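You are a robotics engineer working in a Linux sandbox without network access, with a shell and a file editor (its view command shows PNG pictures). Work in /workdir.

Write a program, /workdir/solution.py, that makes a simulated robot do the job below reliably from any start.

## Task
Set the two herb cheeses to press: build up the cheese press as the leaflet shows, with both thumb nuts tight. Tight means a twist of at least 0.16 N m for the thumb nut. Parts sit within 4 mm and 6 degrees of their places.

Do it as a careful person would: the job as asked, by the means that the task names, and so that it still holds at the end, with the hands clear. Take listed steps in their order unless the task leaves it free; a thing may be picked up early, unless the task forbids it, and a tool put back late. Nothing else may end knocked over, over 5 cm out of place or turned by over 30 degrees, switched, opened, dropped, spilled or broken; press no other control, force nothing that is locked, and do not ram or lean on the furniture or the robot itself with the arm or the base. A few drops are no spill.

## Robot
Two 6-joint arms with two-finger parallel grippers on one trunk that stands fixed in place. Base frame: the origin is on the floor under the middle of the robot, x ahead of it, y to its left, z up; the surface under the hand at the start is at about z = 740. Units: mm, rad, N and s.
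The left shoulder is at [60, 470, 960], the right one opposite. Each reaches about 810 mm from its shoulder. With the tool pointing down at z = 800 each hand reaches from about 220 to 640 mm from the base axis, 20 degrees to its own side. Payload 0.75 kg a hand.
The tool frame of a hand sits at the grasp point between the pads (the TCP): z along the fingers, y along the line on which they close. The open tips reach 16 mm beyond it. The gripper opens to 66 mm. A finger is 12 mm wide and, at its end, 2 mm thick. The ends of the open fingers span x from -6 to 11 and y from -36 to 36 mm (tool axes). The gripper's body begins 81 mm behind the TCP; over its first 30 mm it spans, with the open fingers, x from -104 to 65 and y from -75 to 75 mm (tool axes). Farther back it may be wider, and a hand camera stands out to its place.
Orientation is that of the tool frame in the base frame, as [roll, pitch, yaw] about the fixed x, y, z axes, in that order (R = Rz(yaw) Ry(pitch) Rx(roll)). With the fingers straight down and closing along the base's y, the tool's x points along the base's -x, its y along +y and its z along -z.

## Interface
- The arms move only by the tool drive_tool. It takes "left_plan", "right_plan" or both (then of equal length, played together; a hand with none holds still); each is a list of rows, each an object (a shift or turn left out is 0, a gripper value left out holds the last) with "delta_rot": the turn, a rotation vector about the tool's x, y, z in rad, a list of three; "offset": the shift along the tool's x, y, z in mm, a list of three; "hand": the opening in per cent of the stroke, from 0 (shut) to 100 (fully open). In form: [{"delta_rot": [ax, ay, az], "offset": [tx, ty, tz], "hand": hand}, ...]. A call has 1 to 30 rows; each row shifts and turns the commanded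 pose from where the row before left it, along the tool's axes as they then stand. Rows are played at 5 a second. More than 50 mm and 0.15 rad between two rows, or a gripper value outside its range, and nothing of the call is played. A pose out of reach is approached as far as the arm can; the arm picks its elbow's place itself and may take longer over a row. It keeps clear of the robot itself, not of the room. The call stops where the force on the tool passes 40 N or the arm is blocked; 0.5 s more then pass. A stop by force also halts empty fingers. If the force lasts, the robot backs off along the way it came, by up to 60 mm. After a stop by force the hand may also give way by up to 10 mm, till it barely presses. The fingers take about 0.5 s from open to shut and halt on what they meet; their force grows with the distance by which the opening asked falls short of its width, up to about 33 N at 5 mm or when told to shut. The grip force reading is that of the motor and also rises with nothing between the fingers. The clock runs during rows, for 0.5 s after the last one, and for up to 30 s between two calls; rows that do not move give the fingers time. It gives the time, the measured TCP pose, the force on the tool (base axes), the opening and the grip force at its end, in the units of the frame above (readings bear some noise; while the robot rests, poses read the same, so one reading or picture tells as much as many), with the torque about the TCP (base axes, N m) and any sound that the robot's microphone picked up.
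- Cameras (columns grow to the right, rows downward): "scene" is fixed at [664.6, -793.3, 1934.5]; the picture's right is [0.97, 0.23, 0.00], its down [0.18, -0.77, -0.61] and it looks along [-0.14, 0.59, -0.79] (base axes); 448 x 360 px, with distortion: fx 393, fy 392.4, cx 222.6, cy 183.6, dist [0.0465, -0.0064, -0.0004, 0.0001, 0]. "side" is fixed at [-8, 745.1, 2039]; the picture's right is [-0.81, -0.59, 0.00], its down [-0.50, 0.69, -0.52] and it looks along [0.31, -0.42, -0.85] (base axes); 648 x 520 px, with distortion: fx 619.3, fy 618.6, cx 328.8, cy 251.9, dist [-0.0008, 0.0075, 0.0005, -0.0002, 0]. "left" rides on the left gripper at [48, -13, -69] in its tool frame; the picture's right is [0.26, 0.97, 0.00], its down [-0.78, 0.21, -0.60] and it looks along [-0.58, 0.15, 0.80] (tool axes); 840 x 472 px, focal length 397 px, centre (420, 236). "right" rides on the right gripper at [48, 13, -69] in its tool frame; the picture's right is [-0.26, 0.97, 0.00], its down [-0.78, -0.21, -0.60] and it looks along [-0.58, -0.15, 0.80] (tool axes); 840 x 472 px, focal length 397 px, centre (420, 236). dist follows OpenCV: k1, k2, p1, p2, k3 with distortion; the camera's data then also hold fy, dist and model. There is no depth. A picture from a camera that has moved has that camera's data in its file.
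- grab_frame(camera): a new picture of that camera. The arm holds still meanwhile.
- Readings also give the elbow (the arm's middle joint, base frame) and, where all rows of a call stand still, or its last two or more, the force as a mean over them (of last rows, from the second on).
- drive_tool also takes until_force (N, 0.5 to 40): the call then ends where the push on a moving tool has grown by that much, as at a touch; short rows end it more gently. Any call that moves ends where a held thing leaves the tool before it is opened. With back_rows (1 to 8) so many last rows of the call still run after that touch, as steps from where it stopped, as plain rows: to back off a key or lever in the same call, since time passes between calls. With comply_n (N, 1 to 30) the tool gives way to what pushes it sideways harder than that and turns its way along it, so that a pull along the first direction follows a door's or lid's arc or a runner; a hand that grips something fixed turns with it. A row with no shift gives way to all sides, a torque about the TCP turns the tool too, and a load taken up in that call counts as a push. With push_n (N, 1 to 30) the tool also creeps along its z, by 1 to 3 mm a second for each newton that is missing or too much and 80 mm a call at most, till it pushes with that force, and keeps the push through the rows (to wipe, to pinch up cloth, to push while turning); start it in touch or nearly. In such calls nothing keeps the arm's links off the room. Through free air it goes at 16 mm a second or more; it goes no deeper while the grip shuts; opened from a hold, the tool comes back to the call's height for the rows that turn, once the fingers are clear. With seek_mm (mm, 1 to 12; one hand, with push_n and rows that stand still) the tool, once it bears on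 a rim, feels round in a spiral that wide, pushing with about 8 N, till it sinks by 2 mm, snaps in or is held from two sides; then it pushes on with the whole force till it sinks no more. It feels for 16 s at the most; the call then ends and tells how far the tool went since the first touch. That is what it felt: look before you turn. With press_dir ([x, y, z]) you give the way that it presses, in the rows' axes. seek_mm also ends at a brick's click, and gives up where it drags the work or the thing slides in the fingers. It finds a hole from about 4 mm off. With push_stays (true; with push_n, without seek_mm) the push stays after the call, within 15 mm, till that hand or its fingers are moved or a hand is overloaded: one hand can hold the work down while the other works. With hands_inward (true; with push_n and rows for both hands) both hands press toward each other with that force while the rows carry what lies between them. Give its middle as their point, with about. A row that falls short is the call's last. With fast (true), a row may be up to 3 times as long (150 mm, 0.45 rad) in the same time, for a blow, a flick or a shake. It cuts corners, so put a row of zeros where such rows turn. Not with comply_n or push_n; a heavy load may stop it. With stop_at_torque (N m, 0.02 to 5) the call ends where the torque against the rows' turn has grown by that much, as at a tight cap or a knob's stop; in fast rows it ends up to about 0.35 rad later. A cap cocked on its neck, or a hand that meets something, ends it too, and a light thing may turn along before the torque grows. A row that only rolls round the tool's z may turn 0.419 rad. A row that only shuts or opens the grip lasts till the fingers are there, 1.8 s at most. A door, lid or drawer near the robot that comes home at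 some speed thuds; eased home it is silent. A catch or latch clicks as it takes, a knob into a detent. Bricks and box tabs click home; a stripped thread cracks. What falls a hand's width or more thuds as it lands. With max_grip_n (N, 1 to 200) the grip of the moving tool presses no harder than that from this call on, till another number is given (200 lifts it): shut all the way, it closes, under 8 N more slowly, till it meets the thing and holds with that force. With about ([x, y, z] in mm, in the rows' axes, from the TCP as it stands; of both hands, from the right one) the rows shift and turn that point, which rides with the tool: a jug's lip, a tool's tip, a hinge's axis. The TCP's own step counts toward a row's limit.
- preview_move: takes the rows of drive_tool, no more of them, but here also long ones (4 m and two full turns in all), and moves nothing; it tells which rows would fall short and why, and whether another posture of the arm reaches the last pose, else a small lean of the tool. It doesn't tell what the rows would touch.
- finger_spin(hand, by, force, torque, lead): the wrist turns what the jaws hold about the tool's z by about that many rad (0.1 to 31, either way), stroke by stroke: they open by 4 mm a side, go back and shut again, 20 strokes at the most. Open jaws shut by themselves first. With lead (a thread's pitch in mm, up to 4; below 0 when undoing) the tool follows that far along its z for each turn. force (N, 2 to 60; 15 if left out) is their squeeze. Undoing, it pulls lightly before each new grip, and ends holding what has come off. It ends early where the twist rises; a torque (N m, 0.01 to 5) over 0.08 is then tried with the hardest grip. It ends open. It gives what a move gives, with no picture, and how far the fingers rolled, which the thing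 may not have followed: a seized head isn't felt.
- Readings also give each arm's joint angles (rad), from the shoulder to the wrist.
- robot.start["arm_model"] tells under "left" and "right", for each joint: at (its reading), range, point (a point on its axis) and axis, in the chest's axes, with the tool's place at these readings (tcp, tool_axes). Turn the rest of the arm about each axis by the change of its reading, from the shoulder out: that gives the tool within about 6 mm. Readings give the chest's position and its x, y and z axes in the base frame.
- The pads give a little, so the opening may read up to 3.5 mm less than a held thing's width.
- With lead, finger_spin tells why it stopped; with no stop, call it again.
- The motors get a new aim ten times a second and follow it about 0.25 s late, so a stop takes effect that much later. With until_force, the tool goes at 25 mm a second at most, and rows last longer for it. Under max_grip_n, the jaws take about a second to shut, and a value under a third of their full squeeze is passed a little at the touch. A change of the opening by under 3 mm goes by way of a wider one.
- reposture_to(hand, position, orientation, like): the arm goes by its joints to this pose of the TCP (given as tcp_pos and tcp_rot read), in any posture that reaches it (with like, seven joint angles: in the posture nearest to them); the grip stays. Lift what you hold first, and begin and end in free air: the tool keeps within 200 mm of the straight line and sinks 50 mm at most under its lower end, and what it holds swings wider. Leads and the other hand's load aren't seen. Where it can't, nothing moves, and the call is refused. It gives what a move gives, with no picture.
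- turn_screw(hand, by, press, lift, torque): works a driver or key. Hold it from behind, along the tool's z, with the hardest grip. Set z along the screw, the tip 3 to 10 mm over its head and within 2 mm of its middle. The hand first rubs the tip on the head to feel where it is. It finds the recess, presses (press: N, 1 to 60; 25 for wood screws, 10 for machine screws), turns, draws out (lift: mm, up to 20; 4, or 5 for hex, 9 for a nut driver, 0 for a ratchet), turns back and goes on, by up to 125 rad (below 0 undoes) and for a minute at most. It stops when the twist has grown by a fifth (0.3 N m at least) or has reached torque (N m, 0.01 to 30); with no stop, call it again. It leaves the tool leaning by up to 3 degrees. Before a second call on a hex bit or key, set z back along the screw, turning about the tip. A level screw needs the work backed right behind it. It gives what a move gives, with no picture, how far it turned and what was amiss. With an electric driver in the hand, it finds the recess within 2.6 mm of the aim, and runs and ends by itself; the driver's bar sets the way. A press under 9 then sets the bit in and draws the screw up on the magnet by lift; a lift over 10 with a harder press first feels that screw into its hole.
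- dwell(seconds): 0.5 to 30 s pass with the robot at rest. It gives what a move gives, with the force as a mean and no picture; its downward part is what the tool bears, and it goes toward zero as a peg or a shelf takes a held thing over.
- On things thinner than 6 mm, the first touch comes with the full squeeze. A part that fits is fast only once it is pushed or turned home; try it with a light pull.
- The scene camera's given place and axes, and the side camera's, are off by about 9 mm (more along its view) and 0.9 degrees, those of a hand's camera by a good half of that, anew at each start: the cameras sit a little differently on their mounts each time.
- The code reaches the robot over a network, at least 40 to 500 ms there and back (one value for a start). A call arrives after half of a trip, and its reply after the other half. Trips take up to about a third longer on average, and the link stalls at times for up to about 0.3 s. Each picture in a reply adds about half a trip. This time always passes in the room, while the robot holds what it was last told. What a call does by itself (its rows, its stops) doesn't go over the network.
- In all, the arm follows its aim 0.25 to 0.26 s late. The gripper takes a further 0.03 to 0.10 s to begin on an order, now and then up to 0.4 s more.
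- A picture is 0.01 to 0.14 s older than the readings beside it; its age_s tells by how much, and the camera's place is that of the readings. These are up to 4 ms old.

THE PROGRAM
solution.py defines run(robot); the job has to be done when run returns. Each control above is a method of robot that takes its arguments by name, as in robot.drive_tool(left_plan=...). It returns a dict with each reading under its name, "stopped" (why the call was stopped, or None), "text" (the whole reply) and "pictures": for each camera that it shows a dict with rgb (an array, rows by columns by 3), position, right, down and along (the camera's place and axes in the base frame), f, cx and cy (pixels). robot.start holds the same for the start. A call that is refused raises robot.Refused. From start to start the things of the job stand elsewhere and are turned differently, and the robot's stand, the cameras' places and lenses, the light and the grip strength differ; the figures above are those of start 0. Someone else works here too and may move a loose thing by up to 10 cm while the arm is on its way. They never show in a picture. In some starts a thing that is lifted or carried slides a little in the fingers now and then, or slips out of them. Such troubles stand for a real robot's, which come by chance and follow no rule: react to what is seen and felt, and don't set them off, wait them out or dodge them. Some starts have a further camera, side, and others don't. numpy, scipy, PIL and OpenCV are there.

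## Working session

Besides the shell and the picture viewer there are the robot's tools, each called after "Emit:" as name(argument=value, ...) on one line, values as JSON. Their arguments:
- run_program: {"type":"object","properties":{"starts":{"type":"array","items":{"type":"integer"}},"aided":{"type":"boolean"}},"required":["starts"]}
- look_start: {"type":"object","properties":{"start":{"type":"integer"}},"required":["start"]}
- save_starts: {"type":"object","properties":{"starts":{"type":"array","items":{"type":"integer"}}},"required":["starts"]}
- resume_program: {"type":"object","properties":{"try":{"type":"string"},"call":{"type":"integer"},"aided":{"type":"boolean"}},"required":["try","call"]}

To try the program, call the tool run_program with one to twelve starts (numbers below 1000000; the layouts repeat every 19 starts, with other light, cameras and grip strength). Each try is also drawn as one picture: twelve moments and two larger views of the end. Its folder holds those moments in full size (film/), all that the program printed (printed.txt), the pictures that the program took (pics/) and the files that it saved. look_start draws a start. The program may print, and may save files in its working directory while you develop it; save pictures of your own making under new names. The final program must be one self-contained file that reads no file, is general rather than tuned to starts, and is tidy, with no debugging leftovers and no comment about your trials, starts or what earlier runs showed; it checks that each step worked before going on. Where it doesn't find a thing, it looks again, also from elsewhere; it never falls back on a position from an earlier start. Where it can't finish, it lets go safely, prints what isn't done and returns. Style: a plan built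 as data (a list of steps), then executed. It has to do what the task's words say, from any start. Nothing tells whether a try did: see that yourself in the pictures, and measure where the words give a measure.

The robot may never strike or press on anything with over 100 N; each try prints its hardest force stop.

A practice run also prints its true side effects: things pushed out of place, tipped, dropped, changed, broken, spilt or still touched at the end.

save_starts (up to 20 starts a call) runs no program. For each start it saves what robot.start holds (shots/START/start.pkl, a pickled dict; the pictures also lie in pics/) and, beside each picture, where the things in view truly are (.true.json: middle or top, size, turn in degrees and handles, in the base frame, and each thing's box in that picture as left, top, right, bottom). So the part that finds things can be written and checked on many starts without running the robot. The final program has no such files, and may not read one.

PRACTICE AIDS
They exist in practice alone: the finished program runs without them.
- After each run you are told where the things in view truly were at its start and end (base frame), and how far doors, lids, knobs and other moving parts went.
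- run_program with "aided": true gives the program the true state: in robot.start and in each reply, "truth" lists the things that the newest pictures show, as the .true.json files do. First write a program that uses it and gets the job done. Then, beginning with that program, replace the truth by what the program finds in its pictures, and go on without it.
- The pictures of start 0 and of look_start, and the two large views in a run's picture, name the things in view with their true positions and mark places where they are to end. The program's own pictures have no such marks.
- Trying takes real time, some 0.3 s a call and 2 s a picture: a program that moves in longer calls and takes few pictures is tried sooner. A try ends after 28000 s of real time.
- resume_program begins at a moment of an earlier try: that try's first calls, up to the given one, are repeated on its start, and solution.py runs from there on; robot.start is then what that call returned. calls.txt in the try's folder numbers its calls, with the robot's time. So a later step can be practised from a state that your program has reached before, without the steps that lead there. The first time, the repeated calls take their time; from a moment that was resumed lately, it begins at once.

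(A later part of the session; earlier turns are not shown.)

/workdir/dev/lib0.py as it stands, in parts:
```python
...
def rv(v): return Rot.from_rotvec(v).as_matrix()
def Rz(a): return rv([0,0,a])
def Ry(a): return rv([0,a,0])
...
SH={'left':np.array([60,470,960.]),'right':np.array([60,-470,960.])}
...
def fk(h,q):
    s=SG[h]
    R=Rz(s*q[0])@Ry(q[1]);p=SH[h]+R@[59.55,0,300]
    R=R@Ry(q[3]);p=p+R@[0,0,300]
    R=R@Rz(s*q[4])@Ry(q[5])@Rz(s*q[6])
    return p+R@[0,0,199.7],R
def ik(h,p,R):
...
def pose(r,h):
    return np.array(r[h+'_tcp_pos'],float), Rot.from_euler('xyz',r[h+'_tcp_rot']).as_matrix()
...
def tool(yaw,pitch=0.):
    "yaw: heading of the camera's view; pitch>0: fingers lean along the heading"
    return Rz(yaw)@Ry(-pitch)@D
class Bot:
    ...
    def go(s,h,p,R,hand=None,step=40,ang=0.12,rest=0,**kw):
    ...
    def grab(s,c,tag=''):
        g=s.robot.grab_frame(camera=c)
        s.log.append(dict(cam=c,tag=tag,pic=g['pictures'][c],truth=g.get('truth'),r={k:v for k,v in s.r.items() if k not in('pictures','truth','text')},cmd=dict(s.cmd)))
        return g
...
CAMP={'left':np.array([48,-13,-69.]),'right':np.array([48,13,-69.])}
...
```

```bash
cd /workdir/dev; cat > t5.py <<'E'
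from lib0 import *
G,O,C=pickle.load(open('ba.pkl','rb'))
for s,h in[(0,'left'),(4,'right')]:
  print(s,h)
  for c in C:
    if (c['s'],c['h'],c['run'])!=(s,h,'007'):continue
    Rt=c['R']@c['mR'].T;pt=c['p']-Rt@c['mp'];p,R=pose(c['r'],h);q=np.array(c['r'][h+'_joint angles'])
    sd=np.sqrt(np.diag(np.linalg.inv(c['H']+1e-6*np.eye(6))))
    if sd[:3].max()>1.2:continue
    qt=ik(h,pt,Rt);I=[0,1,3,4,5,6]
    print(q[I],'dp',(pt-p).round(1),'dRw',np.degrees(Rot.from_matrix(Rt@R.T).as_rotvec()).round(1),'dRt',np.degrees(Rot.from_matrix(R.T@Rt).as_rotvec()).round(1),'dq',np.degrees(qt-q)[I].round(1),'cam',(R.T@(c['p0']-p)-CAMP[h]).round(1),c['tag'][:1])
E
python3 t5.py | sed 's/  */ /g'
```

```text
0 left
[0.37 0.15 1.71 0.02 1.35 0.06] dp [-0.2 0.8 0.8] dRw [0.1 0.3 2.8] dRt [ 0.2 0.2 -2.8] dq [-0.3 0. -0.2 0.1 0.4 2.6] cam [-1.6 -0.8 -1.5] 
[ 0.49 0.6 0.9 -0.01 1.65 -1.01] dp [0.1 0.7 0.2] dRw [0. 0.3 3. ] dRt [ 0.3 0. -3. ] dq [-0.1 0.2 -0.4 0.2 0.5 3. ] cam [-2.1 1.6 -1.5] 
[ 0.51 0.6 0.95 -0.01 1.63 -1.01] dp [0.3 1. 0.5] dRw [0. 0.3 3. ] dRt [ 0.3 -0. -3. ] dq [-0.2 0.3 -0.5 0.2 0.5 2.9] cam [-1.6 1.5 -1.3] n
[ 0.82 -0.4 2.12 -0.03 1.21 0.18] dp [-0.2 1.5 0.7] dRw [-0.6 0.6 3. ] dRt [ 0.2 0.1 -3.1] dq [-0.4 -0.2 0.1 0.3 0.1 2.7] cam [-1.9 -0.1 -1. ] 
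[ 0.78 -0.04 1.63 0.05 1.66 0.39] dp [0.4 1.5 1.1] dRw [0.2 0.1 2.9] dRt [ 0.2 0.1 -2.9] dq [-0.4 -0.2 -0.1 0.2 0.2 2.6] cam [-1.6 -0.7 -1.7] 
[ 0.8 -0.05 1.64 0.05 1.66 0.41] dp [0.5 1.7 1.3] dRw [0.2 0.1 2.9] dRt [ 0.2 0.2 -2.9] dq [-0.3 -0.1 -0.1 0.1 0.3 2.6] cam [-1.8 -0.4 -1.7] n
[ 0.81 0.07 1.72 -0.02 1.09 0.12] dp [0.2 1.1 0.8] dRw [-0.7 0.8 2.8] dRt [ 0.2 0.2 -3. ] dq [-0.2 -0.1 -0. 0.3 0.1 2.6] cam [-2.3 -0.1 -1. ] 
[ 0.9 0.01 1.65 -0.03 1.49 1.36] dp [0.7 0.6 1.2] dRw [-0.1 0.1 3. ] dRt [-0. 0.2 -3. ] dq [-0.1 -0.1 -0.2 0. 0.3 2.9] cam [-0.8 -2.1 -1.7] 
[ 0.91 0. 1.65 -0.03 1.49 1.37] dp [0.5 0.9 0.9] dRw [-0. 0.1 3. ] dRt [-0.1 0.1 -3. ] dq [-0.2 -0. -0.1 0.1 0.3 2.9] cam [-1. -1.7 -1.4] n
[ 0.36 -0.07 2.23 -0.03 0.66 0.12] dp [ 0.1 -0. -0.3] dRw [-1. 0.6 2.7] dRt [ 0.1 0.3 -2.9] dq [-0.1 0.1 -0.2 0.3 0.1 2.6] cam [-2.2 -1.1 -0.8] 
[ 0.79 0.29 1.35 -0.15 1.48 1.42] dp [ 0.4 -0. 1.5] dRw [-0.3 -0. 3.1] dRt [-0.2 0.2 -3.1] dq [-0. 0.2 -0.5 0.1 0.5 3. ] cam [-0.5 -1.9 -1.8] 
[ 0.78 0.31 1.33 -0.15 1.48 1.42] dp [0.2 0.3 1.3] dRw [-0.3 -0.1 3. ] dRt [-0.2 0.1 -3.1] dq [-0.1 0.2 -0.5 0.1 0.4 3. ] cam [-0.4 -1.3 -1.6] n
[0.58 0.45 1.24 0.03 1.75 0.06] dp [0.5 0.4 1.4] dRw [ 0.8 -0.1 2.8] dRt [ 0.1 0.3 -2.9] dq [-0.1 0.1 -0.4 0.1 0.5 2.9] cam [-2. -0.4 -2.3] 
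[0.82 0.38 1.2 0.01 1.6 0.55] dp [0.2 0.8 1.6] dRw [-0. 0.1 3.1] dRt [ 0.2 0.2 -3.1] dq [-0.1 -0. -0.3 0.1 0.3 2.9] cam [-1.7 -1.1 -1.8] 
[0.81 0.39 1.14 0.01 1.61 0.55] dp [-0.1 0.9 1.4] dRw [0.1 0.2 3.1] dRt [ 0. 0.2 -3.1] dq [-0.1 -0. -0.2 0.1 0.3 2.9] cam [-1.8 -1. -1.4] n
[0.67 0.33 1.45 0.02 1.51 0.07] dp [0.1 0.5 1.2] dRw [0.4 0. 3. ] dRt [ 0.1 0.2 -3. ] dq [-0.1 -0. -0.2 0.1 0.4 2.9] cam [-2.1 -0.3 -1.8] 
[ 1. 0.42 1.28 -0.19 1.37 1.26] dp [0.1 0.1 1.9] dRw [-0.6 0.1 3. ] dRt [-0. 0.3 -3.1] dq [-0.2 -0. -0.5 0.2 0.4 2.9] cam [-1. -1.6 -1.5] 
[ 1.04 0.36 1.39 -0.2 1.34 1.31] dp [1. 0.6 2. ] dRw [-0.5 -0.1 3. ] dRt [-0.1 0. -3.1] dq [-0.1 -0.1 -0.3 -0.1 0.4 3. ] cam [-1.7 -1.5 -1.3] n
[0.91 0.36 1.35 0.01 1.51 0.07] dp [0.4 0.5 1.5] dRw [ 0.1 -0. 3. ] dRt [ 0.2 0. -3. ] dq [-0.2 -0.1 -0.2 0.2 0.3 2.8] cam [-2.5 0.1 -1.5] 
[ 0.82 0.5 1.13 -0.17 1.5 1.44] dp [ 0.2 -0.2 1.7] dRw [-0.3 -0.1 3.1] dRt [-0.2 0.1 -3.1] dq [-0.1 0.1 -0.6 0.1 0.6 3. ] cam [-0.4 -1.7 -1.8] 
[ 0.83 0.54 1.06 -0.18 1.53 1.45] dp [ 0.2 -0.1 1.9] dRw [-0.3 -0.2 3.1] dRt [-0.2 0.1 -3.1] dq [-0. 0.2 -0.7 0.1 0.7 3. ] cam [-0.5 -1.9 -1.7] n
[0.9 0.47 1.1 0.01 1.69 0.08] dp [0.2 0.9 1.9] dRw [ 0.2 -0. 3. ] dRt [ 0.2 0.1 -3. ] dq [-0.2 -0.1 -0.2 0.2 0.3 2.8] cam [-1.9 0.1 -1.9] 
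[ 0.65 -0.09 1.87 -0.04 1.33 0.82] dp [0.3 0.6 0.6] dRw [-0.2 0.1 3. ] dRt [ 0. 0.1 -3. ] dq [-0.2 0. -0.2 0.1 0.3 2.8] cam [-1.2 -1.5 -1.3] 
[ 0.65 -0.12 1.9 -0.04 1.33 0.83] dp [0.1 0.7 0.5] dRw [-0.2 0.1 2.9] dRt [-0. 0.1 -2.9] dq [-0.1 0. -0.1 0. 0.2 2.8] cam [-1.5 -1.4 -1.4] n
[0.77 0.11 1.67 0. 1.33 0.09] dp [0.4 0.7 1.1] dRw [-0.2 0.4 3. ] dRt [ 0.3 0.2 -3. ] dq [-0.2 -0. -0.2 0.2 0.3 2.8] cam [-2.2 0. -1.4] 
[ 0.57 0.62 0.64 -0.07 1.91 -1.36] dp [0.3 1.3 0.4] dRw [-0.1 0.2 3.1] dRt [ 0.4 -0.2 -3.1] dq [-0.2 0.2 -0.5 0.3 0.5 3. ] cam [-1.4 2.2 -1.6] 
[0.73 0.48 1.07 0.02 1.75 0.06] dp [0.3 0.9 1.5] dRw [ 0.3 -0. 3. ] dRt [ 0.2 0.2 -3. ] dq [-0.2 0. -0.2 0.2 0.4 2.9] cam [-1.9 -0.4 -1.6] 
[0.51 0.19 1.4 0.05 1.65 0.39] dp [-0.2 1. 0.9] dRw [0.4 0.1 2.9] dRt [-0. 0.2 -2.9] dq [-0.2 -0. -0. 0.1 0.3 2.9] cam [-1.4 -1.2 -1.8] 
[0.51 0.17 1.44 0.05 1.65 0.39] dp [-0.8 1.4 0.6] dRw [0.3 0.1 2.8] dRt [ 0. 0.1 -2.8] dq [-0.2 -0.2 0.2 0.1 0. 2.8] cam [-1.1 -1.2 -1.5] n
[ 0.58 0.14 1.57 -0. 1.32 0.1 ] dp [0.2 0.8 0.7] dRw [-0.3 0.5 2.9] dRt [ 0.2 0.3 -3. ] dq [-0.1 -0. -0.2 0.2 0.3 2.7] cam [-2.3 -0.6 -1.3] 
[ 0.5 0.39 1.08 0.06 1.66 -1.06] dp [0.2 1.3 0.1] dRw [0.1 0.6 3. ] dRt [ 0.4 0.1 -3. ] dq [-0.2 0.2 -0.3 0.2 0.4 2.8] cam [-2.2 1.6 -1.4] 
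[ 0.48 0.39 1.11 0.06 1.64 -1.08] dp [0.1 1.4 0.3] dRw [0.1 0.5 3. ] dRt [ 0.3 0. -3. ] dq [-0.2 0.1 -0.2 0.2 0.5 2.8] cam [-2. 1.3 -1.5] n
4 right
[ 0.22 -0.35 2.31 -0. 1.1 0.12] dp [ 1.2 -3.1 0.5] dRw [-3.1 -0.3 6.6] dRt [ 2.6 0.1 -6.8] dq [ 1.4 0.3 -0.3 -3. 0.4 -4. ] cam [-0.7 -1.1 0.4] 
[ 0.47 -0.01 1.92 -0.03 1.33 -0.18] dp [ 2.1 -2.8 -0.2] dRw [-2.3 -0.6 6.4] dRt [ 2.8 0.9 -6.2] dq [ 1.1 0.2 -0.2 -2.9 0.2 -4.3] cam [-0.3 -1.1 0.8] 
[ 0.47 -0.01 1.93 -0.03 1.33 -0.18] dp [ 1.9 -2.8 0.1] dRw [-2.3 -0.6 6.4] dRt [ 2.8 0.9 -6.2] dq [ 1.2 0.3 -0.3 -2.9 0.2 -4.3] cam [-0.1 -0.9 0.5] n
[ 0.61 0.23 1.43 -0.01 1.48 0.09] dp [ 1.6 -0.6 -0.3] dRw [-2.7 -1.2 5.8] dRt [ 2.9 0.3 -5.8] dq [ 1.2 0.5 -0.5 -2.9 0.5 -4.4] cam [-0.3 -0.7 0.4] 
[ 0.38 -0.33 2.25 -0.01 1.19 0.43] dp [ 1.5 1.2 -1.9] dRw [-4.3 -0.6 6.5] dRt [ 4. -0.8 -6.7] dq [ 3.4 1.1 -0.4 -4.5 0.3 -1.6] cam [-0.4 -0.7 0.7] 
[ 0.39 -0.32 2.25 -0.02 1.19 0.45] dp [ 2. -3.3 0.4] dRw [-2.8 -0.5 6.5] dRt [ 2.6 -0.7 -6.6] dq [ 1.4 0.3 -0.3 -3. 0.3 -4. ] cam [-0.8 -1.1 0.6] n
[ 0.18 -0.01 2.09 -0.02 0.82 0.1 ] dp [0.2 0.2 0.1] dRw [-3.8 -0.2 6.6] dRt [ 2.1 0.2 -7.3] dq [ 1.3 0.2 -0.2 -3.1 0.4 -3.9] cam [-0.5 -0.8 0.6] 
[0.2 0.4 1.35 0.03 1.63 0.13] dp [ 0.5 -1.4 0.4] dRw [-1.7 0. 5.9] dRt [ 3.1 0.1 -5.3] dq [ 1.1 0.3 -0.5 -2.8 0.6 -4.3] cam [-1. -0.8 0.6] 
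[0.16 0.4 1.36 0.02 1.62 0.1 ] dp [ 0.1 -1.4 0.1] dRw [-1.7 0. 6. ] dRt [ 3.1 0.1 -5.4] dq [ 1.1 0.2 -0.3 -2.8 0.4 -4.4] cam [-1. -1.1 0.5] n
[ 0.71 0.01 1.73 -0.03 1.23 0.13] dp [ 5.2 -12.5 -14.8] dRw [-0.2 -0.9 5.3] dRt [-0.3 -0.7 -5.3] dq [-2.2 -0.7 3.8 0.6 -3.9 -7.6] cam [-0.4 -1.1 0.6] 
[ 0.85 0.1 1.63 -0.17 1.25 0.77] dp [2.5 0.5 0. ] dRw [-3.6 -1.8 5.7] dRt [ 2.4 -1.5 -6.4] dq [ 1.2 0.7 -0.5 -3.2 0.6 -4.1] cam [-0.5 -1.1 0.7] 
[ 0.84 0.12 1.61 -0.17 1.25 0.76] dp [2.5 0.5 0.1] dRw [-3.6 -1.9 5.7] dRt [ 2.4 -1.5 -6.4] dq [ 1.2 0.7 -0.6 -3.2 0.6 -4.2] cam [-0.6 -1. 0.7] n
[ 0.61 -0.02 1.87 -0.02 1.2 0.12] dp [ 1.9 -1.3 -0.5] dRw [-3.1 -1.4 6.2] dRt [ 2.8 0.2 -6.5] dq [ 1.2 0.4 -0.3 -3. 0.2 -4.1] cam [-0.5 -0.7 0.8] 
[0.79 0.18 1.49 0.01 1.49 0.85] dp [ 1.1 -0.4 -2.1] dRw [-2.7 -1.7 5.9] dRt [ 2.7 -1.9 -5.8] dq [ 1.4 0.5 -0.2 -3.3 0.3 -4.1] cam [-1.1 -0.6 0.2] 
[0.76 0.21 1.46 0.01 1.5 0.84] dp [ 2.1 -0.1 -1.2] dRw [-2.7 -1.5 5.9] dRt [ 2.7 -1.8 -5.8] dq [ 1.3 0.7 -0.7 -3.1 0.7 -4.2] cam [-0.6 -0.6 0.3] n
[0.45 0.06 1.51 0.02 1.79 0.13] dp [ 1.2 -2.1 -0.2] dRw [-1.8 -0.5 5.6] dRt [ 3.1 0.1 -5. ] dq [ 1.2 0.2 -0.1 -2.9 0.2 -4.4] cam [-0.7 -0.8 0.4] 
[ 0.33 -0.03 1.97 -0.01 1.15 0.14] dp [ 1.1 -1.6 0.5] dRw [-3. -0.4 6.4] dRt [ 2.7 0.2 -6.6] dq [ 1.3 0.4 -0.4 -3. 0.5 -4. ] cam [-0.5 -0.9 0.7] n
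[0.36 0.14 1.39 0.01 1.71 0.12] dp [ 0.9 -0.7 0.5] dRw [-2.6 -0.5 5.4] dRt [ 3.1 0.2 -5.1] dq [ 1.3 0.5 -0.6 -3. 0.6 -4.1] cam [-0.6 -0.6 0.4] 
[ 0.78 -0.19 2.04 -0.12 1.16 0.68] dp [ 0.5 -3.6 -3.5] dRw [-3.4 -2.3 6.6] dRt [ 2.5 -1.8 -7.1] dq [ 1.6 -0.3 1.2 -3.7 -0.8 -3.9] cam [-0.2 -1. 0.8] 
[ 0.73 -0.2 2.05 -0.11 1.15 0.63] dp [ 2.9 -1. 0.5] dRw [-3.5 -1.6 6.1] dRt [ 2.6 -1.1 -6.6] dq [ 1.4 0.5 -0.4 -3.3 0.4 -4. ] cam [-0.5 -0.9 0.5] n
[0.85 0.59 0.72 0. 2. 0.09] dp [ 0.3 0.2 -0.6] dRw [-1.8 -1.1 4.8] dRt [ 2.9 0.4 -4.4] dq [ 1.2 0.6 -0.8 -3. 0.7 -4.6] cam [-0.3 -1.3 -0. ] 
[ 0.14 -0.24 2.05 -0.01 1.37 -0.35] dp [ 0.6 -3.5 0.6] dRw [-2.7 0.1 6.2] dRt [ 2.5 1.3 -6.2] dq [ 1.3 0.1 -0.2 -2.7 0.2 -4.3] cam [-0.4 -1. 0.6] 
[ 0.15 -0.21 2.01 -0.01 1.36 -0.34] dp [ 0.5 -3.2 0.5] dRw [-2.7 -0. 6.2] dRt [ 2.6 1.2 -6.2] dq [ 1.3 0.1 -0.1 -2.8 0.2 -4.2] cam [-0.3 -0.9 0.7] n
[0.53 0.84 0.52 0. 1.94 0.05] dp [-0.4 1.1 -0.3] dRw [-2.2 -0.7 4.8] dRt [ 2.9 0.4 -4.5] dq [ 1.2 0.7 -1.2 -2.9 0.8 -4.4] cam [-0.7 -0.7 0.3] 
[ 0.26 0.11 1.57 -0.02 1.68 -0.1 ] dp [ 0.4 -2.1 0.1] dRw [-1.9 -0.1 5.8] dRt [ 3. 0.6 -5.2] dq [ 1.2 0.1 0. -2.8 0.2 -4.3] cam [-0.6 -1. 0.6] 
[ 0.23 0.06 1.63 -0.02 1.67 -0.13] dp [ 0.8 -2.5 0.7] dRw [-1.9 0.1 5.8] dRt [ 3. 0.8 -5.3] dq [ 1.2 0. -0.1 -2.8 0.3 -4.3] cam [-0.8 -1.1 0.3] n
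[0.11 0.27 1.54 0.01 1.34 0.06] dp [ 0. -1. 0.1] dRw [-2.7 0. 6.2] dRt [ 2.8 0.2 -6.2] dq [ 1.2 0.2 -0.2 -2.8 0.3 -4.3] cam [-0.5 -0.9 0.6] 
[ 0.49 0.18 1.6 0.14 1.23 -0.74] dp [ 0.6 -1.6 -2.4] dRw [-2.8 -1.8 6.2] dRt [ 1.5 2. -6.5] dq [ 0.9 0.3 -0.2 -2.7 0.2 -4.6] cam [ 0.6 -1. 0.5] 
[ 0.5 0.17 1.6 0.14 1.23 -0.74] dp [ 0.8 -1.6 -2.2] dRw [-2.9 -1.6 6.2] dRt [ 1.3 2.1 -6.6] dq [ 1. 0.3 -0.3 -2.7 0.3 -4.6] cam [ 0.3 -1.2 0.4] n
[0.57 0.04 1.54 0.01 1.7 0.12] dp [ 1.8 -2.1 -0.2] dRw [-2.2 -0.8 5.5] dRt [ 3. 0.1 -5.2] dq [ 1.3 0.3 -0.3 -2.9 0.3 -4.3] cam [-0.7 -0.9 0.7] 
[ 0.34 -0.29 2.15 0. 1.33 0.02] dp [ 1.5 -3.7 0.2] dRw [-2.5 -0.4 6.3] dRt [ 2.8 0.4 -6.2] dq [ 1.4 0.2 -0.2 -2.9 0.3 -4.1] cam [-0.4 -0.9 0.6] 
[ 0.38 -0.29 2.15 0. 1.32 0.05] dp [ 1.8 -3.5 0.3] dRw [-2.6 -0.5 6.4] dRt [ 2.9 0.3 -6.2] dq [ 1.3 0.2 -0.2 -2.9 0.4 -4.1] cam [-0.7 -0.7 0.6] n
```

```bash
cd /workdir/dev; cat > t6.py <<'E'
from lib0 import *
from scipy.optimize import least_squares
G,O,C=pickle.load(open('ba.pkl','rb'))
I=[0,1,3,4,5,6]
def lever(q):
    a=q[1]+q[3];e=59.55*np.cos(q[1])+300*np.sin(q[1]);f=300*np.sin(a)
    z=Ry(a)@Rz(q[4])@Ry(q[5])[:,2]
    return e/300,f/300,z[0],z
def model(h,c,x):
    q=np.array(c['r'][h+'_joint angles']);dq=np.zeros(7);dq[I]=np.radians(x[:6]);e,f,w,z=lever(q)
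    dq[1]+=np.radians(x[6]*(e+.6*f+.1*w));dq[3]+=np.radians(x[7]*(f+.3*w));dq[5]+=np.radians(x[8]*w)
    qc=ik(h,*c['cmd'][h]); qr=ik(h,*pose(c['r'],h))
    if qc is not None and qr is not None: dq[I]+=x[15:21]*(qc-qr)[I]
    p0,R0=fk(h,q);p1,R1=fk(h,q+dq);p,R=pose(c['r'],h)
    p=p+p1-p0;R=R1@R0.T@R
    return p+R@(c['mp']+x[9:12]),R@rv(np.radians(x[12:15]))@c['mR']
for s in(0,4,11):
 for h in SH:
  V=[c for c in C if (c['s'],c['h'])==(s,h)]
  def err(c,x):
    p,R=model(h,c,x);return np.r_[p-c['p'],Rot.from_matrix(R@c['R'].T).as_rotvec()]
  for name,pr in[('off',[3]*6+[1e-3]*3+[2]*3+[.5]*3+[1e-4]*6),('sag',[3]*6+[1]*3+[2]*3+[.5]*3+[1e-4]*6),('lash',[3]*6+[1]*3+[2]*3+[.5]*3+[.5]*6)]:
    Ls=[np.linalg.cholesky(np.linalg.inv(np.linalg.inv(c['H']+1e-6*np.eye(6))+np.diag([.3**2]*3+[.001**2]*3))).T for c in V]
    f=lambda x:np.concatenate([L@err(c,x) for c,L in zip(V,Ls)]+[x/pr])
    r=least_squares(f,np.zeros(21),loss='cauchy',f_scale=2,x_scale=pr);E=np.array([err(c,r.x) for c in V if np.sqrt(np.diag(np.linalg.inv(c['H']+1e-6*np.eye(6))))[:3].max()<1])
    print(s,h,name,len(E),'cost %.0f'%r.cost,'mad',1.48*np.median(abs(E[:,:3]),0),np.degrees(1.48*np.median(abs(E[:,3:]),0)),'dq',r.x[:6],'sag',r.x[6:9],'m',r.x[9:15],r.x[15:] if name=='lash' else '')
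E
python3 t6.py | sed 's/  */ /g'
```

```text
0 left off 45 cost 197 mad [0.48 0.61 0.8 ] [0.12 0.08 0.07] dq [-0.04 0.12 -0.24 -0.03 0.34 2.85] sag [-0. -0. 0.] m [ 0.28 0.21 -0.36 0.17 -0.01 -0.11] 
0 left sag 45 cost 180 mad [0.48 0.64 0.87] [0.11 0.07 0.06] dq [-0.02 0.28 0.09 -0.04 0.48 2.86] sag [-0.11 -0.49 0.2 ] m [ 0.41 0.32 0.09 0.19 -0.05 -0.11] 
0 left lash 45 cost 172 mad [0.43 0.68 0.81] [0.11 0.06 0.07] dq [-0.04 0.23 -0.03 -0.01 0.46 2.85] sag [-0.08 -0.35 0.14] m [ 0.35 0.29 0.03 0.17 -0.04 -0.11] [-0.05 0.01 0. -0. 0. -0. ]
0 right off 20 cost 478 mad [0.74 1.51 1.15] [0.17 0.12 0.06] dq [ 1.13 -0.24 0.34 -2.38 -1.35 -3.12] sag [ 0. 0. -0.] m [ 2.66 0.5 -0.07 0.02 -0.23 -0.06] 
0 right sag 20 cost 469 mad [0.52 1.41 1.16] [0.14 0.16 0.06] dq [ 1.15 -0.59 0.55 -2.36 -1.43 -3.11] sag [ 0.2 -0.03 -0.03] m [ 1.96 0.28 0.16 0.03 -0.16 -0.05] 
0 right lash 20 cost 463 mad [0.57 1.2 1.02] [0.13 0.13 0.06] dq [ 1.16 -0.56 0.54 -2.37 -1.44 -3.08] sag [ 0.19 -0.02 -0.04] m [ 2.02 0.25 0.07 0.02 -0.16 -0.05] [ 0.08 -0. 0.02 -0.01 0.03 -0.01]
4 left off 24 cost 258 mad [1.09 0.97 0.74] [0.19 0.12 0.06] dq [ 2.11 -0.03 0.5 -4.49 -2.06 2.72] sag [ 0. -0. 0.] m [ 1.88 -2.32 -0.22 -0.28 -0.34 0.01] 
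4 left sag 24 cost 246 mad [0.8 1.06 0.85] [0.15 0.12 0.05] dq [ 2.1 -0.47 1.13 -4.44 -1.91 2.69] sag [ 0.32 -0.72 0.55] m [ 1.68 -2.39 0.85 -0.34 -0.29 0.01] 
4 left lash 24 cost 236 mad [0.65 1.03 0.97] [0.11 0.12 0.04] dq [ 2.05 -0.55 1.07 -4.3 -2.05 2.66] sag [ 0.39 -0.48 0.3 ] m [ 1.45 -2.63 -0.1 -0.37 -0.32 0.03] [ 0.05 0.01 0.02 0.27 -0.01 0.08]
4 right off 26 cost 140 mad [0.51 0.28 0.51] [0.09 0.05 0.06] dq [ 0.88 0.5 -0.49 -2.65 0.62 -4.51] sag [-0. 0. 0.] m [ 0.46 1.36 0.15 0.3 -0.25 -0.18] 
4 right sag 26 cost 135 mad [0.45 0.29 0.36] [0.09 0.07 0.06] dq [ 0.88 0.63 -1.27 -2.66 0.63 -4.51] sag [-0.13 0.79 -0.12] m [ 0.55 1.37 0.06 0.29 -0.27 -0.19] 
4 right lash 26 cost 131 mad [0.47 0.29 0.38] [0.06 0.06 0.06] dq [ 0.91 0.64 -1.09 -2.63 0.59 -4.51] sag [-0.13 0.58 -0.07] m [ 0.76 1.22 0.09 0.29 -0.22 -0.17] [ 0.01 -0.02 -0.03 -0.13 -0.03 -0.01]
11 left off 27 cost 116 mad [1.31 0.87 0.97] [0.13 0.09 0.04] dq [-1.57 -0.73 0.75 4.72 -1.04 0.44] sag [ 0. -0. -0.] m [ 2.4 0.38 1.02 0.06 -0.27 -0.06] 
11 left sag 27 cost 90 mad [1.3 0.77 0.28] [0.12 0.13 0.05] dq [-1.6 -1.32 1.28 4.75 -1.04 0.42] sag [ 0.45 -0.48 0.19] m [ 2.12 0.1 1.47 -0. -0.23 -0.05] 
11 left lash 27 cost 87 mad [1.24 0.78 0.3 ] [0.13 0.14 0.05] dq [-1.6 -1.32 1.31 4.77 -1.03 0.42] sag [ 0.47 -0.49 0.17] m [ 2.09 0.06 1.31 0.01 -0.25 -0.05] [-0. 0.02 0.01 0.11 0.08 0.05]
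11 right off 14 cost 349 mad [0.95 0.38 0.62] [0.07 0.11 0.06] dq [ 1.74 0.44 -0.5 -4.73 0.87 -1.56] sag [-0. 0. 0.] m [-0.96 1.03 -0.7 0.15 0.04 -0.09] 
11 right sag 14 cost 342 mad [0.92 0.5 0.53] [0.07 0.12 0.07] dq [ 1.71 0.59 -1.6 -4.69 0.9 -1.59] sag [-0.11 1.08 -0.06] m [-0.8 1.09 -0.8 0.2 0.01 -0.09] 
11 right lash 14 cost 340 mad [0.97 0.53 0.4 ] [0.07 0.18 0.07] dq [ 1.72 0.6 -1.98 -4.69 0.89 -1.58] sag [-0.08 1.47 -0.08] m [-0.68 0.98 -0.92 0.2 -0. -0.09] [ 0.02 0.04 0.03 -0.03 0.11 0. ]
```

```bash
cd /workdir; cat > solution.py <<'E'
import sys,os
sys.path.insert(0,'/workdir/dev')
from lib0 import *
def run(robot):
    b=Bot(robot);h='left'
    b.go('right',[330,-330,1000],tool(0.6))
    b.go(h,[330,330,1000],tool(-0.1))
    R=tool(-0.04,0.)
    b.go(h,[340,140,1000],R,hand=0)
    b.go(h,[380,140,800],R);b.go(h,[380,140,762],R,step=10)
    b.grab('right')
    for i in range(9):
        b.go(h,b.cmd[h][0]+[5,0,0],R,step=3,rest=2)
        print(b.cmd[h][0],pose(b.r,h)[0],b.r['left_mean force'])
    g=b.grab('right');print([t for t in g['truth'] if 'base' in t['name']])
    b.go(h,[370,140,765],R);b.go(h,[340,140,1000],R)
E
```

```text
(no output)
```

Emit:
run_program(starts=[0], aided=true)

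```text
start 0: the program ran to its end; ended at 25 s after 18 calls; force stops 0; side effects: none; picture: runs/008_start0/film.png
truly, at the start (base frame, mm): cheese press base middle [462.0, 111.0, 830.0], turned -88.0 degrees; whey tray middle [377.0, 380.0, 751.0], turned 116.0 degrees; draining grid middle [556.0, 411.0, 757.0], turned -84.0 degrees; pressing bar middle [660.0, -122.0, 748.0], turned -93.0 degrees; cheese mould middle [711.0, 325.0, 770.0], turned -90.0 degrees; herb cheese middle [627.0, 200.0, 763.0], turned -71.0 degrees; wooden follower middle [449.0, -313.0, 760.0], turned -93.0 degrees; press spring middle [671.0, -397.0, 758.0], turned -148.0 degrees; cheese mould middle [417.0, 582.0, 770.0], turned 97.0 degrees; herb cheese middle [559.0, -118.0, 763.0], turned 107.0 degrees; wooden follower middle [599.0, 77.0, 760.0], turned 92.0 degrees; press spring middle [615.0, -278.0, 758.0], turned 55.0 degrees; brass washer middle [693.0, -294.0, 743.0], turned -138.0 degrees; thumb nut middle [599.0, 10.0, 749.0], turned -102.0 degrees; thumb nut middle [285.0, -253.0, 749.0], turned 118.0 degrees; cheese slate middle [450.0, -140.0, 744.0], turned -90.0 degrees
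truly, at the end (base frame, mm): cheese press base middle [466.0, 109.0, 830.0], turned -88.0 degrees; whey tray middle [377.0, 380.0, 751.0], turned 116.0 degrees; draining grid middle [556.0, 411.0, 757.0], turned -84.0 degrees; pressing bar middle [660.0, -122.0, 748.0], turned -93.0 degrees; cheese mould middle [711.0, 325.0, 770.0], turned -90.0 degrees; herb cheese middle [627.0, 200.0, 763.0], turned -71.0 degrees; wooden follower middle [449.0, -313.0, 760.0], turned -93.0 degrees; press spring middle [671.0, -397.0, 758.0], turned -148.0 degrees; brass washer middle [288.0, -54.0, 743.0], turned -68.0 degrees; cheese mould middle [417.0, 582.0, 770.0], turned 97.0 degrees; herb cheese middle [559.0, -118.0, 763.0], turned 107.0 degrees; wooden follower middle [599.0, 77.0, 760.0], turned 92.0 degrees; press spring middle [615.0, -278.0, 758.0], turned 55.0 degrees; brass washer middle [693.0, -294.0, 743.0], turned -138.0 degrees; thumb nut middle [599.0, 10.0, 749.0], turned -102.0 degrees; thumb nut middle [285.0, -253.0, 749.0], turned 118.0 degrees
[385. 140. 762.] [382.  138.6 764.2] [-2.69, 2.44, 0.59]
[390. 140. 762.] [386.3 137.9 763.4] [-2.8, 2.47, 0.66]
[395. 140. 762.] [392.3 138.5 763.3] [-3.07, 2.57, 0.98]
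[400. 140. 762.] [396.7 138.6 763.8] [-2.69, 2.23, 0.94]
[405. 140. 762.] [398.1 137.5 763.7] [-6.57, 4.67, 4.5]
[410. 140. 762.] [398.3 137.4 763.6] [-10.55, 7.42, 8.38]
[415. 140. 762.] [398.5 137.2 763.6] [-15.08, 10.58, 12.01]
[420. 140. 762.] [399.3 136.5 763.7] [-18.72, 13.14, 15.03]
[425. 140. 762.] [403.1 134.3 763.5] [-18.08, 10.93, 14.04]
[{'name': 'cheese press base', 'centre': [466.0, 109.0, 830.0], 'size': [250.0, 120.0, 181.0], 'yaw': -88.0, 'tilt': 0, 'foot_top_z': [740.0, 921.0]}]
```

```bash
cd /workdir; cat > solution.py <<'E'
import sys,os
sys.path.insert(0,'/workdir/dev')
from lib0 import *
def run(robot):
    b=Bot(robot);log=[];I=[0,1,3,4,5,6]
    b.go('left',[250,520,1000],tool(0.))
    for h,p,R in [('right',[330,-470,900],tool(0.)),('right',[620,-470,900],tool(0.2,0.1)),('right',[700,-470,850],tool(0.,0.55)),('left',[560,470,900],tool(0.,0.2))]:
        b.go(h,p,R,rest=3);q0=ik(h,np.array(p,float),R)
        for d in [0.01,0.02,0.025,0.03,0.032,0.034,0.036,0.036,0.05,0.05,0.04,0.035,0.03,0.025,0.02,0.018,0.016,0.014,0,0,-0.04,-0.04,0,0,0]:
            q=q0.copy();q[I]+=d*np.array([1,1,-1,1,1,1])
            b.go(h,*fk(h,q),step=45,ang=0.14,rest=1)
            qr=ik(h,*pose(b.r,h))
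            print(h[0],'%6.3f'%d,((qr-q0)[I]*1000).round(1),((q-qr)[I]*1000).round(1),b.r[h+'_ft_force'],b.r[h+'_ft_torque'])
        print()
E
```

```text
(no output)
```

Emit:
run_program(starts=[8])

```text
start 8: the program ran to its end; ended at 142 s after 105 calls; force stops 0; side effects: none; picture: runs/009_start8/film.png
truly, at the start (base frame, mm): cheese press base middle [373.0, -13.0, 830.0], turned 47.0 degrees; whey tray middle [359.0, 313.0, 751.0], turned 4.0 degrees; draining grid middle [600.0, 244.0, 757.0], turned 16.0 degrees; pressing bar middle [671.0, -429.0, 748.0], turned -173.0 degrees; cheese mould middle [373.0, 441.0, 770.0], turned -70.0 degrees; herb cheese middle [492.0, -454.0, 763.0], turned -14.0 degrees; wooden follower middle [557.0, -176.0, 760.0], turned -84.0 degrees; press spring middle [534.0, -237.0, 758.0], turned 129.0 degrees; brass washer middle [535.0, -561.0, 743.0], turned 26.0 degrees; cheese mould middle [607.0, 397.0, 770.0], turned -58.0 degrees; herb cheese middle [605.0, -537.0, 763.0], turned 178.0 degrees; wooden follower middle [613.0, -76.0, 760.0], turned -156.0 degrees; press spring middle [574.0, -343.0, 758.0], turned 113.0 degrees; brass washer middle [348.0, -349.0, 743.0], turned -177.0 degrees; thumb nut middle [297.0, -468.0, 749.0], turned 162.0 degrees; thumb nut middle [608.0, -255.0, 749.0], turned 62.0 degrees
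truly, at the end (base frame, mm): cheese press base middle [373.0, -13.0, 830.0], turned 47.0 degrees; whey tray middle [359.0, 313.0, 751.0], turned 4.0 degrees; draining grid middle [600.0, 244.0, 757.0], turned 16.0 degrees; pressing bar middle [671.0, -429.0, 748.0], turned -173.0 degrees; cheese mould middle [373.0, 441.0, 770.0], turned -70.0 degrees; herb cheese middle [492.0, -454.0, 763.0], turned -14.0 degrees; wooden follower middle [557.0, -176.0, 760.0], turned -84.0 degrees; press spring middle [534.0, -237.0, 758.0], turned 129.0 degrees; brass washer middle [535.0, -561.0, 743.0], turned 26.0 degrees; cheese mould middle [607.0, 397.0, 770.0], turned -58.0 degrees; herb cheese middle [605.0, -537.0, 763.0], turned 178.0 degrees; wooden follower middle [613.0, -76.0, 760.0], turned -156.0 degrees; press spring middle [574.0, -343.0, 758.0], turned 113.0 degrees; brass washer middle [348.0, -349.0, 743.0], turned -177.0 degrees; thumb nut middle [297.0, -468.0, 749.0], turned 162.0 degrees; thumb nut middle [608.0, -255.0, 749.0], turned 62.0 degrees
24.5  19.9  30.3  36.1] [ 2.6 -0.3 -7.5 12.1  1.7 -4.1] [-1.4, -0.3, 0.0] [0.0, 0.0, -0.06]
l  0.034 [ 31.2  33.1 -24.8  20.   29.8  35.8] [ 2.8  0.9 -9.2 14.   4.2 -1.8] [-1.9, 0.6, 1.5] [0.02, 0.03, -0.01]
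l  0.036 [ 31.5  36.2 -30.   21.4  40.8  35.6] [ 4.5 -0.2 -6.  14.6 -4.8  0.4] [-2.8, 0.4, 0.2] [0.02, -0.08, -0.03]
l  0.036 [ 31.8  35.5 -29.1  21.3  38.8  35.9] [ 4.2  0.5 -6.9 14.7 -2.8  0.1] [-4.3, 0.7, -0.6] [0.0, -0.03, -0.03]
l  0.050 [ 48.1  50.5 -44.2  31.2  57.6  54.6] [ 1.9 -0.5 -5.8 18.8 -7.6 -4.6] [-4.5, -0.4, -1.4] [0.04, -0.05, -0.07]
l  0.050 [ 48.3  50.9 -45.6  31.1  58.6  54.9] [ 1.7 -0.9 -4.4 18.9 -8.6 -4.9] [-3.9, 1.0, -0.1] [0.05, -0.02, -0.03]
l  0.040 [ 42.4  51.4 -46.9  31.5  50.7  48.5] [ -2.4 -11.4   6.9   8.5 -10.7  -8.5] [1.2, -0.2, 1.0] [-0.06, 0.08, 0.04]
l  0.035 [ 38.4  50.  -39.4  24.2  36.1  44.8] [ -3.4 -15.    4.4  10.8  -1.1  -9.8] [2.1, 1.1, -1.0] [0.02, 0.0, 0.04]
l  0.030 [ 36.3  50.9 -40.1  16.3  33.2  46.8] [ -6.3 -20.9  10.1  13.7  -3.2 -16.8] [3.8, -0.6, -0.7] [-0.02, 0.05, 0.03]
l  0.025 [ 29.1  49.5 -36.1  17.7  32.8  38.9] [ -4.1 -24.5  11.1   7.3  -7.8 -13.9] [3.9, -0.9, 0.2] [-0.06, 0.04, 0.08]
l  0.020 [ 24.   46.9 -32.8  11.5  26.6  30.1] [ -4.  -26.9  12.8   8.5  -6.6 -10.1] [3.6, 0.3, -0.5] [-0.01, 0.0, 0.06]
l  0.018 [ 23.7  42.6 -27.2   4.4  23.5  27.6] [ -5.7 -24.6   9.2  13.6  -5.5  -9.6] [4.8, -1.2, -0.5] [-0.04, 0.04, -0.01]
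l  0.016 [ 23.2  42.1 -26.8   4.1  23.5  29.2] [ -7.2 -26.1  10.8  11.9  -7.5 -13.2] [3.1, -0.1, -0.7] [-0.03, 0.0, 0.04]
l  0.014 [ 20.1  38.1 -25.7  -1.   25.6  27.9] [ -6.1 -24.1  11.7  15.  -11.6 -13.9] [4.1, -0.6, -0.5] [-0.05, 0.05, 0.05]
l  0.000 [  5.7  22.9  -9.  -12.7   8.2  12.8] [ -5.7 -22.9   9.   12.7  -8.2 -12.8] [4.7, -0.5, 0.1] [-0.04, 0.03, 0.04]
l  0.000 [  5.7  22.1  -8.1 -12.7   8.   12.8] [ -5.7 -22.1   8.1  12.7  -8.  -12.8] [5.1, 0.1, -1.1] [-0.05, 0.03, 0.05]
l -0.040 [-37.2 -20.6  33.9 -47.1 -35.1 -26.4] [ -2.8 -19.4   6.1   7.1  -4.9 -13.6] [3.3, -0.3, -1.4] [-0.06, 0.02, 0.08]
l -0.040 [-37.2 -22.3  36.2 -47.2 -35.8 -26.4] [ -2.8 -17.7   3.8   7.2  -4.2 -13.6] [4.1, 0.3, -1.1] [-0.04, 0.01, 0.11]
l  0.000 [  3.3  -1.2   8.  -14.5   5.3   5.6] [-3.3  1.2 -8.  14.5 -5.3 -5.6] [-3.7, 0.0, -0.3] [0.01, -0.04, -0.03]
l  0.000 [  3.5  -0.3   5.6 -14.5   7.7   5.8] [-3.5  0.3 -5.6 14.5 -7.7 -5.8] [-3.3, 1.0, -0.1] [0.06, -0.01, -0.03]
l  0.000 [  3.5  -0.1   4.9 -14.5   8.2   5.7] [-3.5  0.1 -4.9 14.5 -8.2 -5.7] [-3.7, -0.1, 0.1] [0.06, -0.06, -0.04]
```

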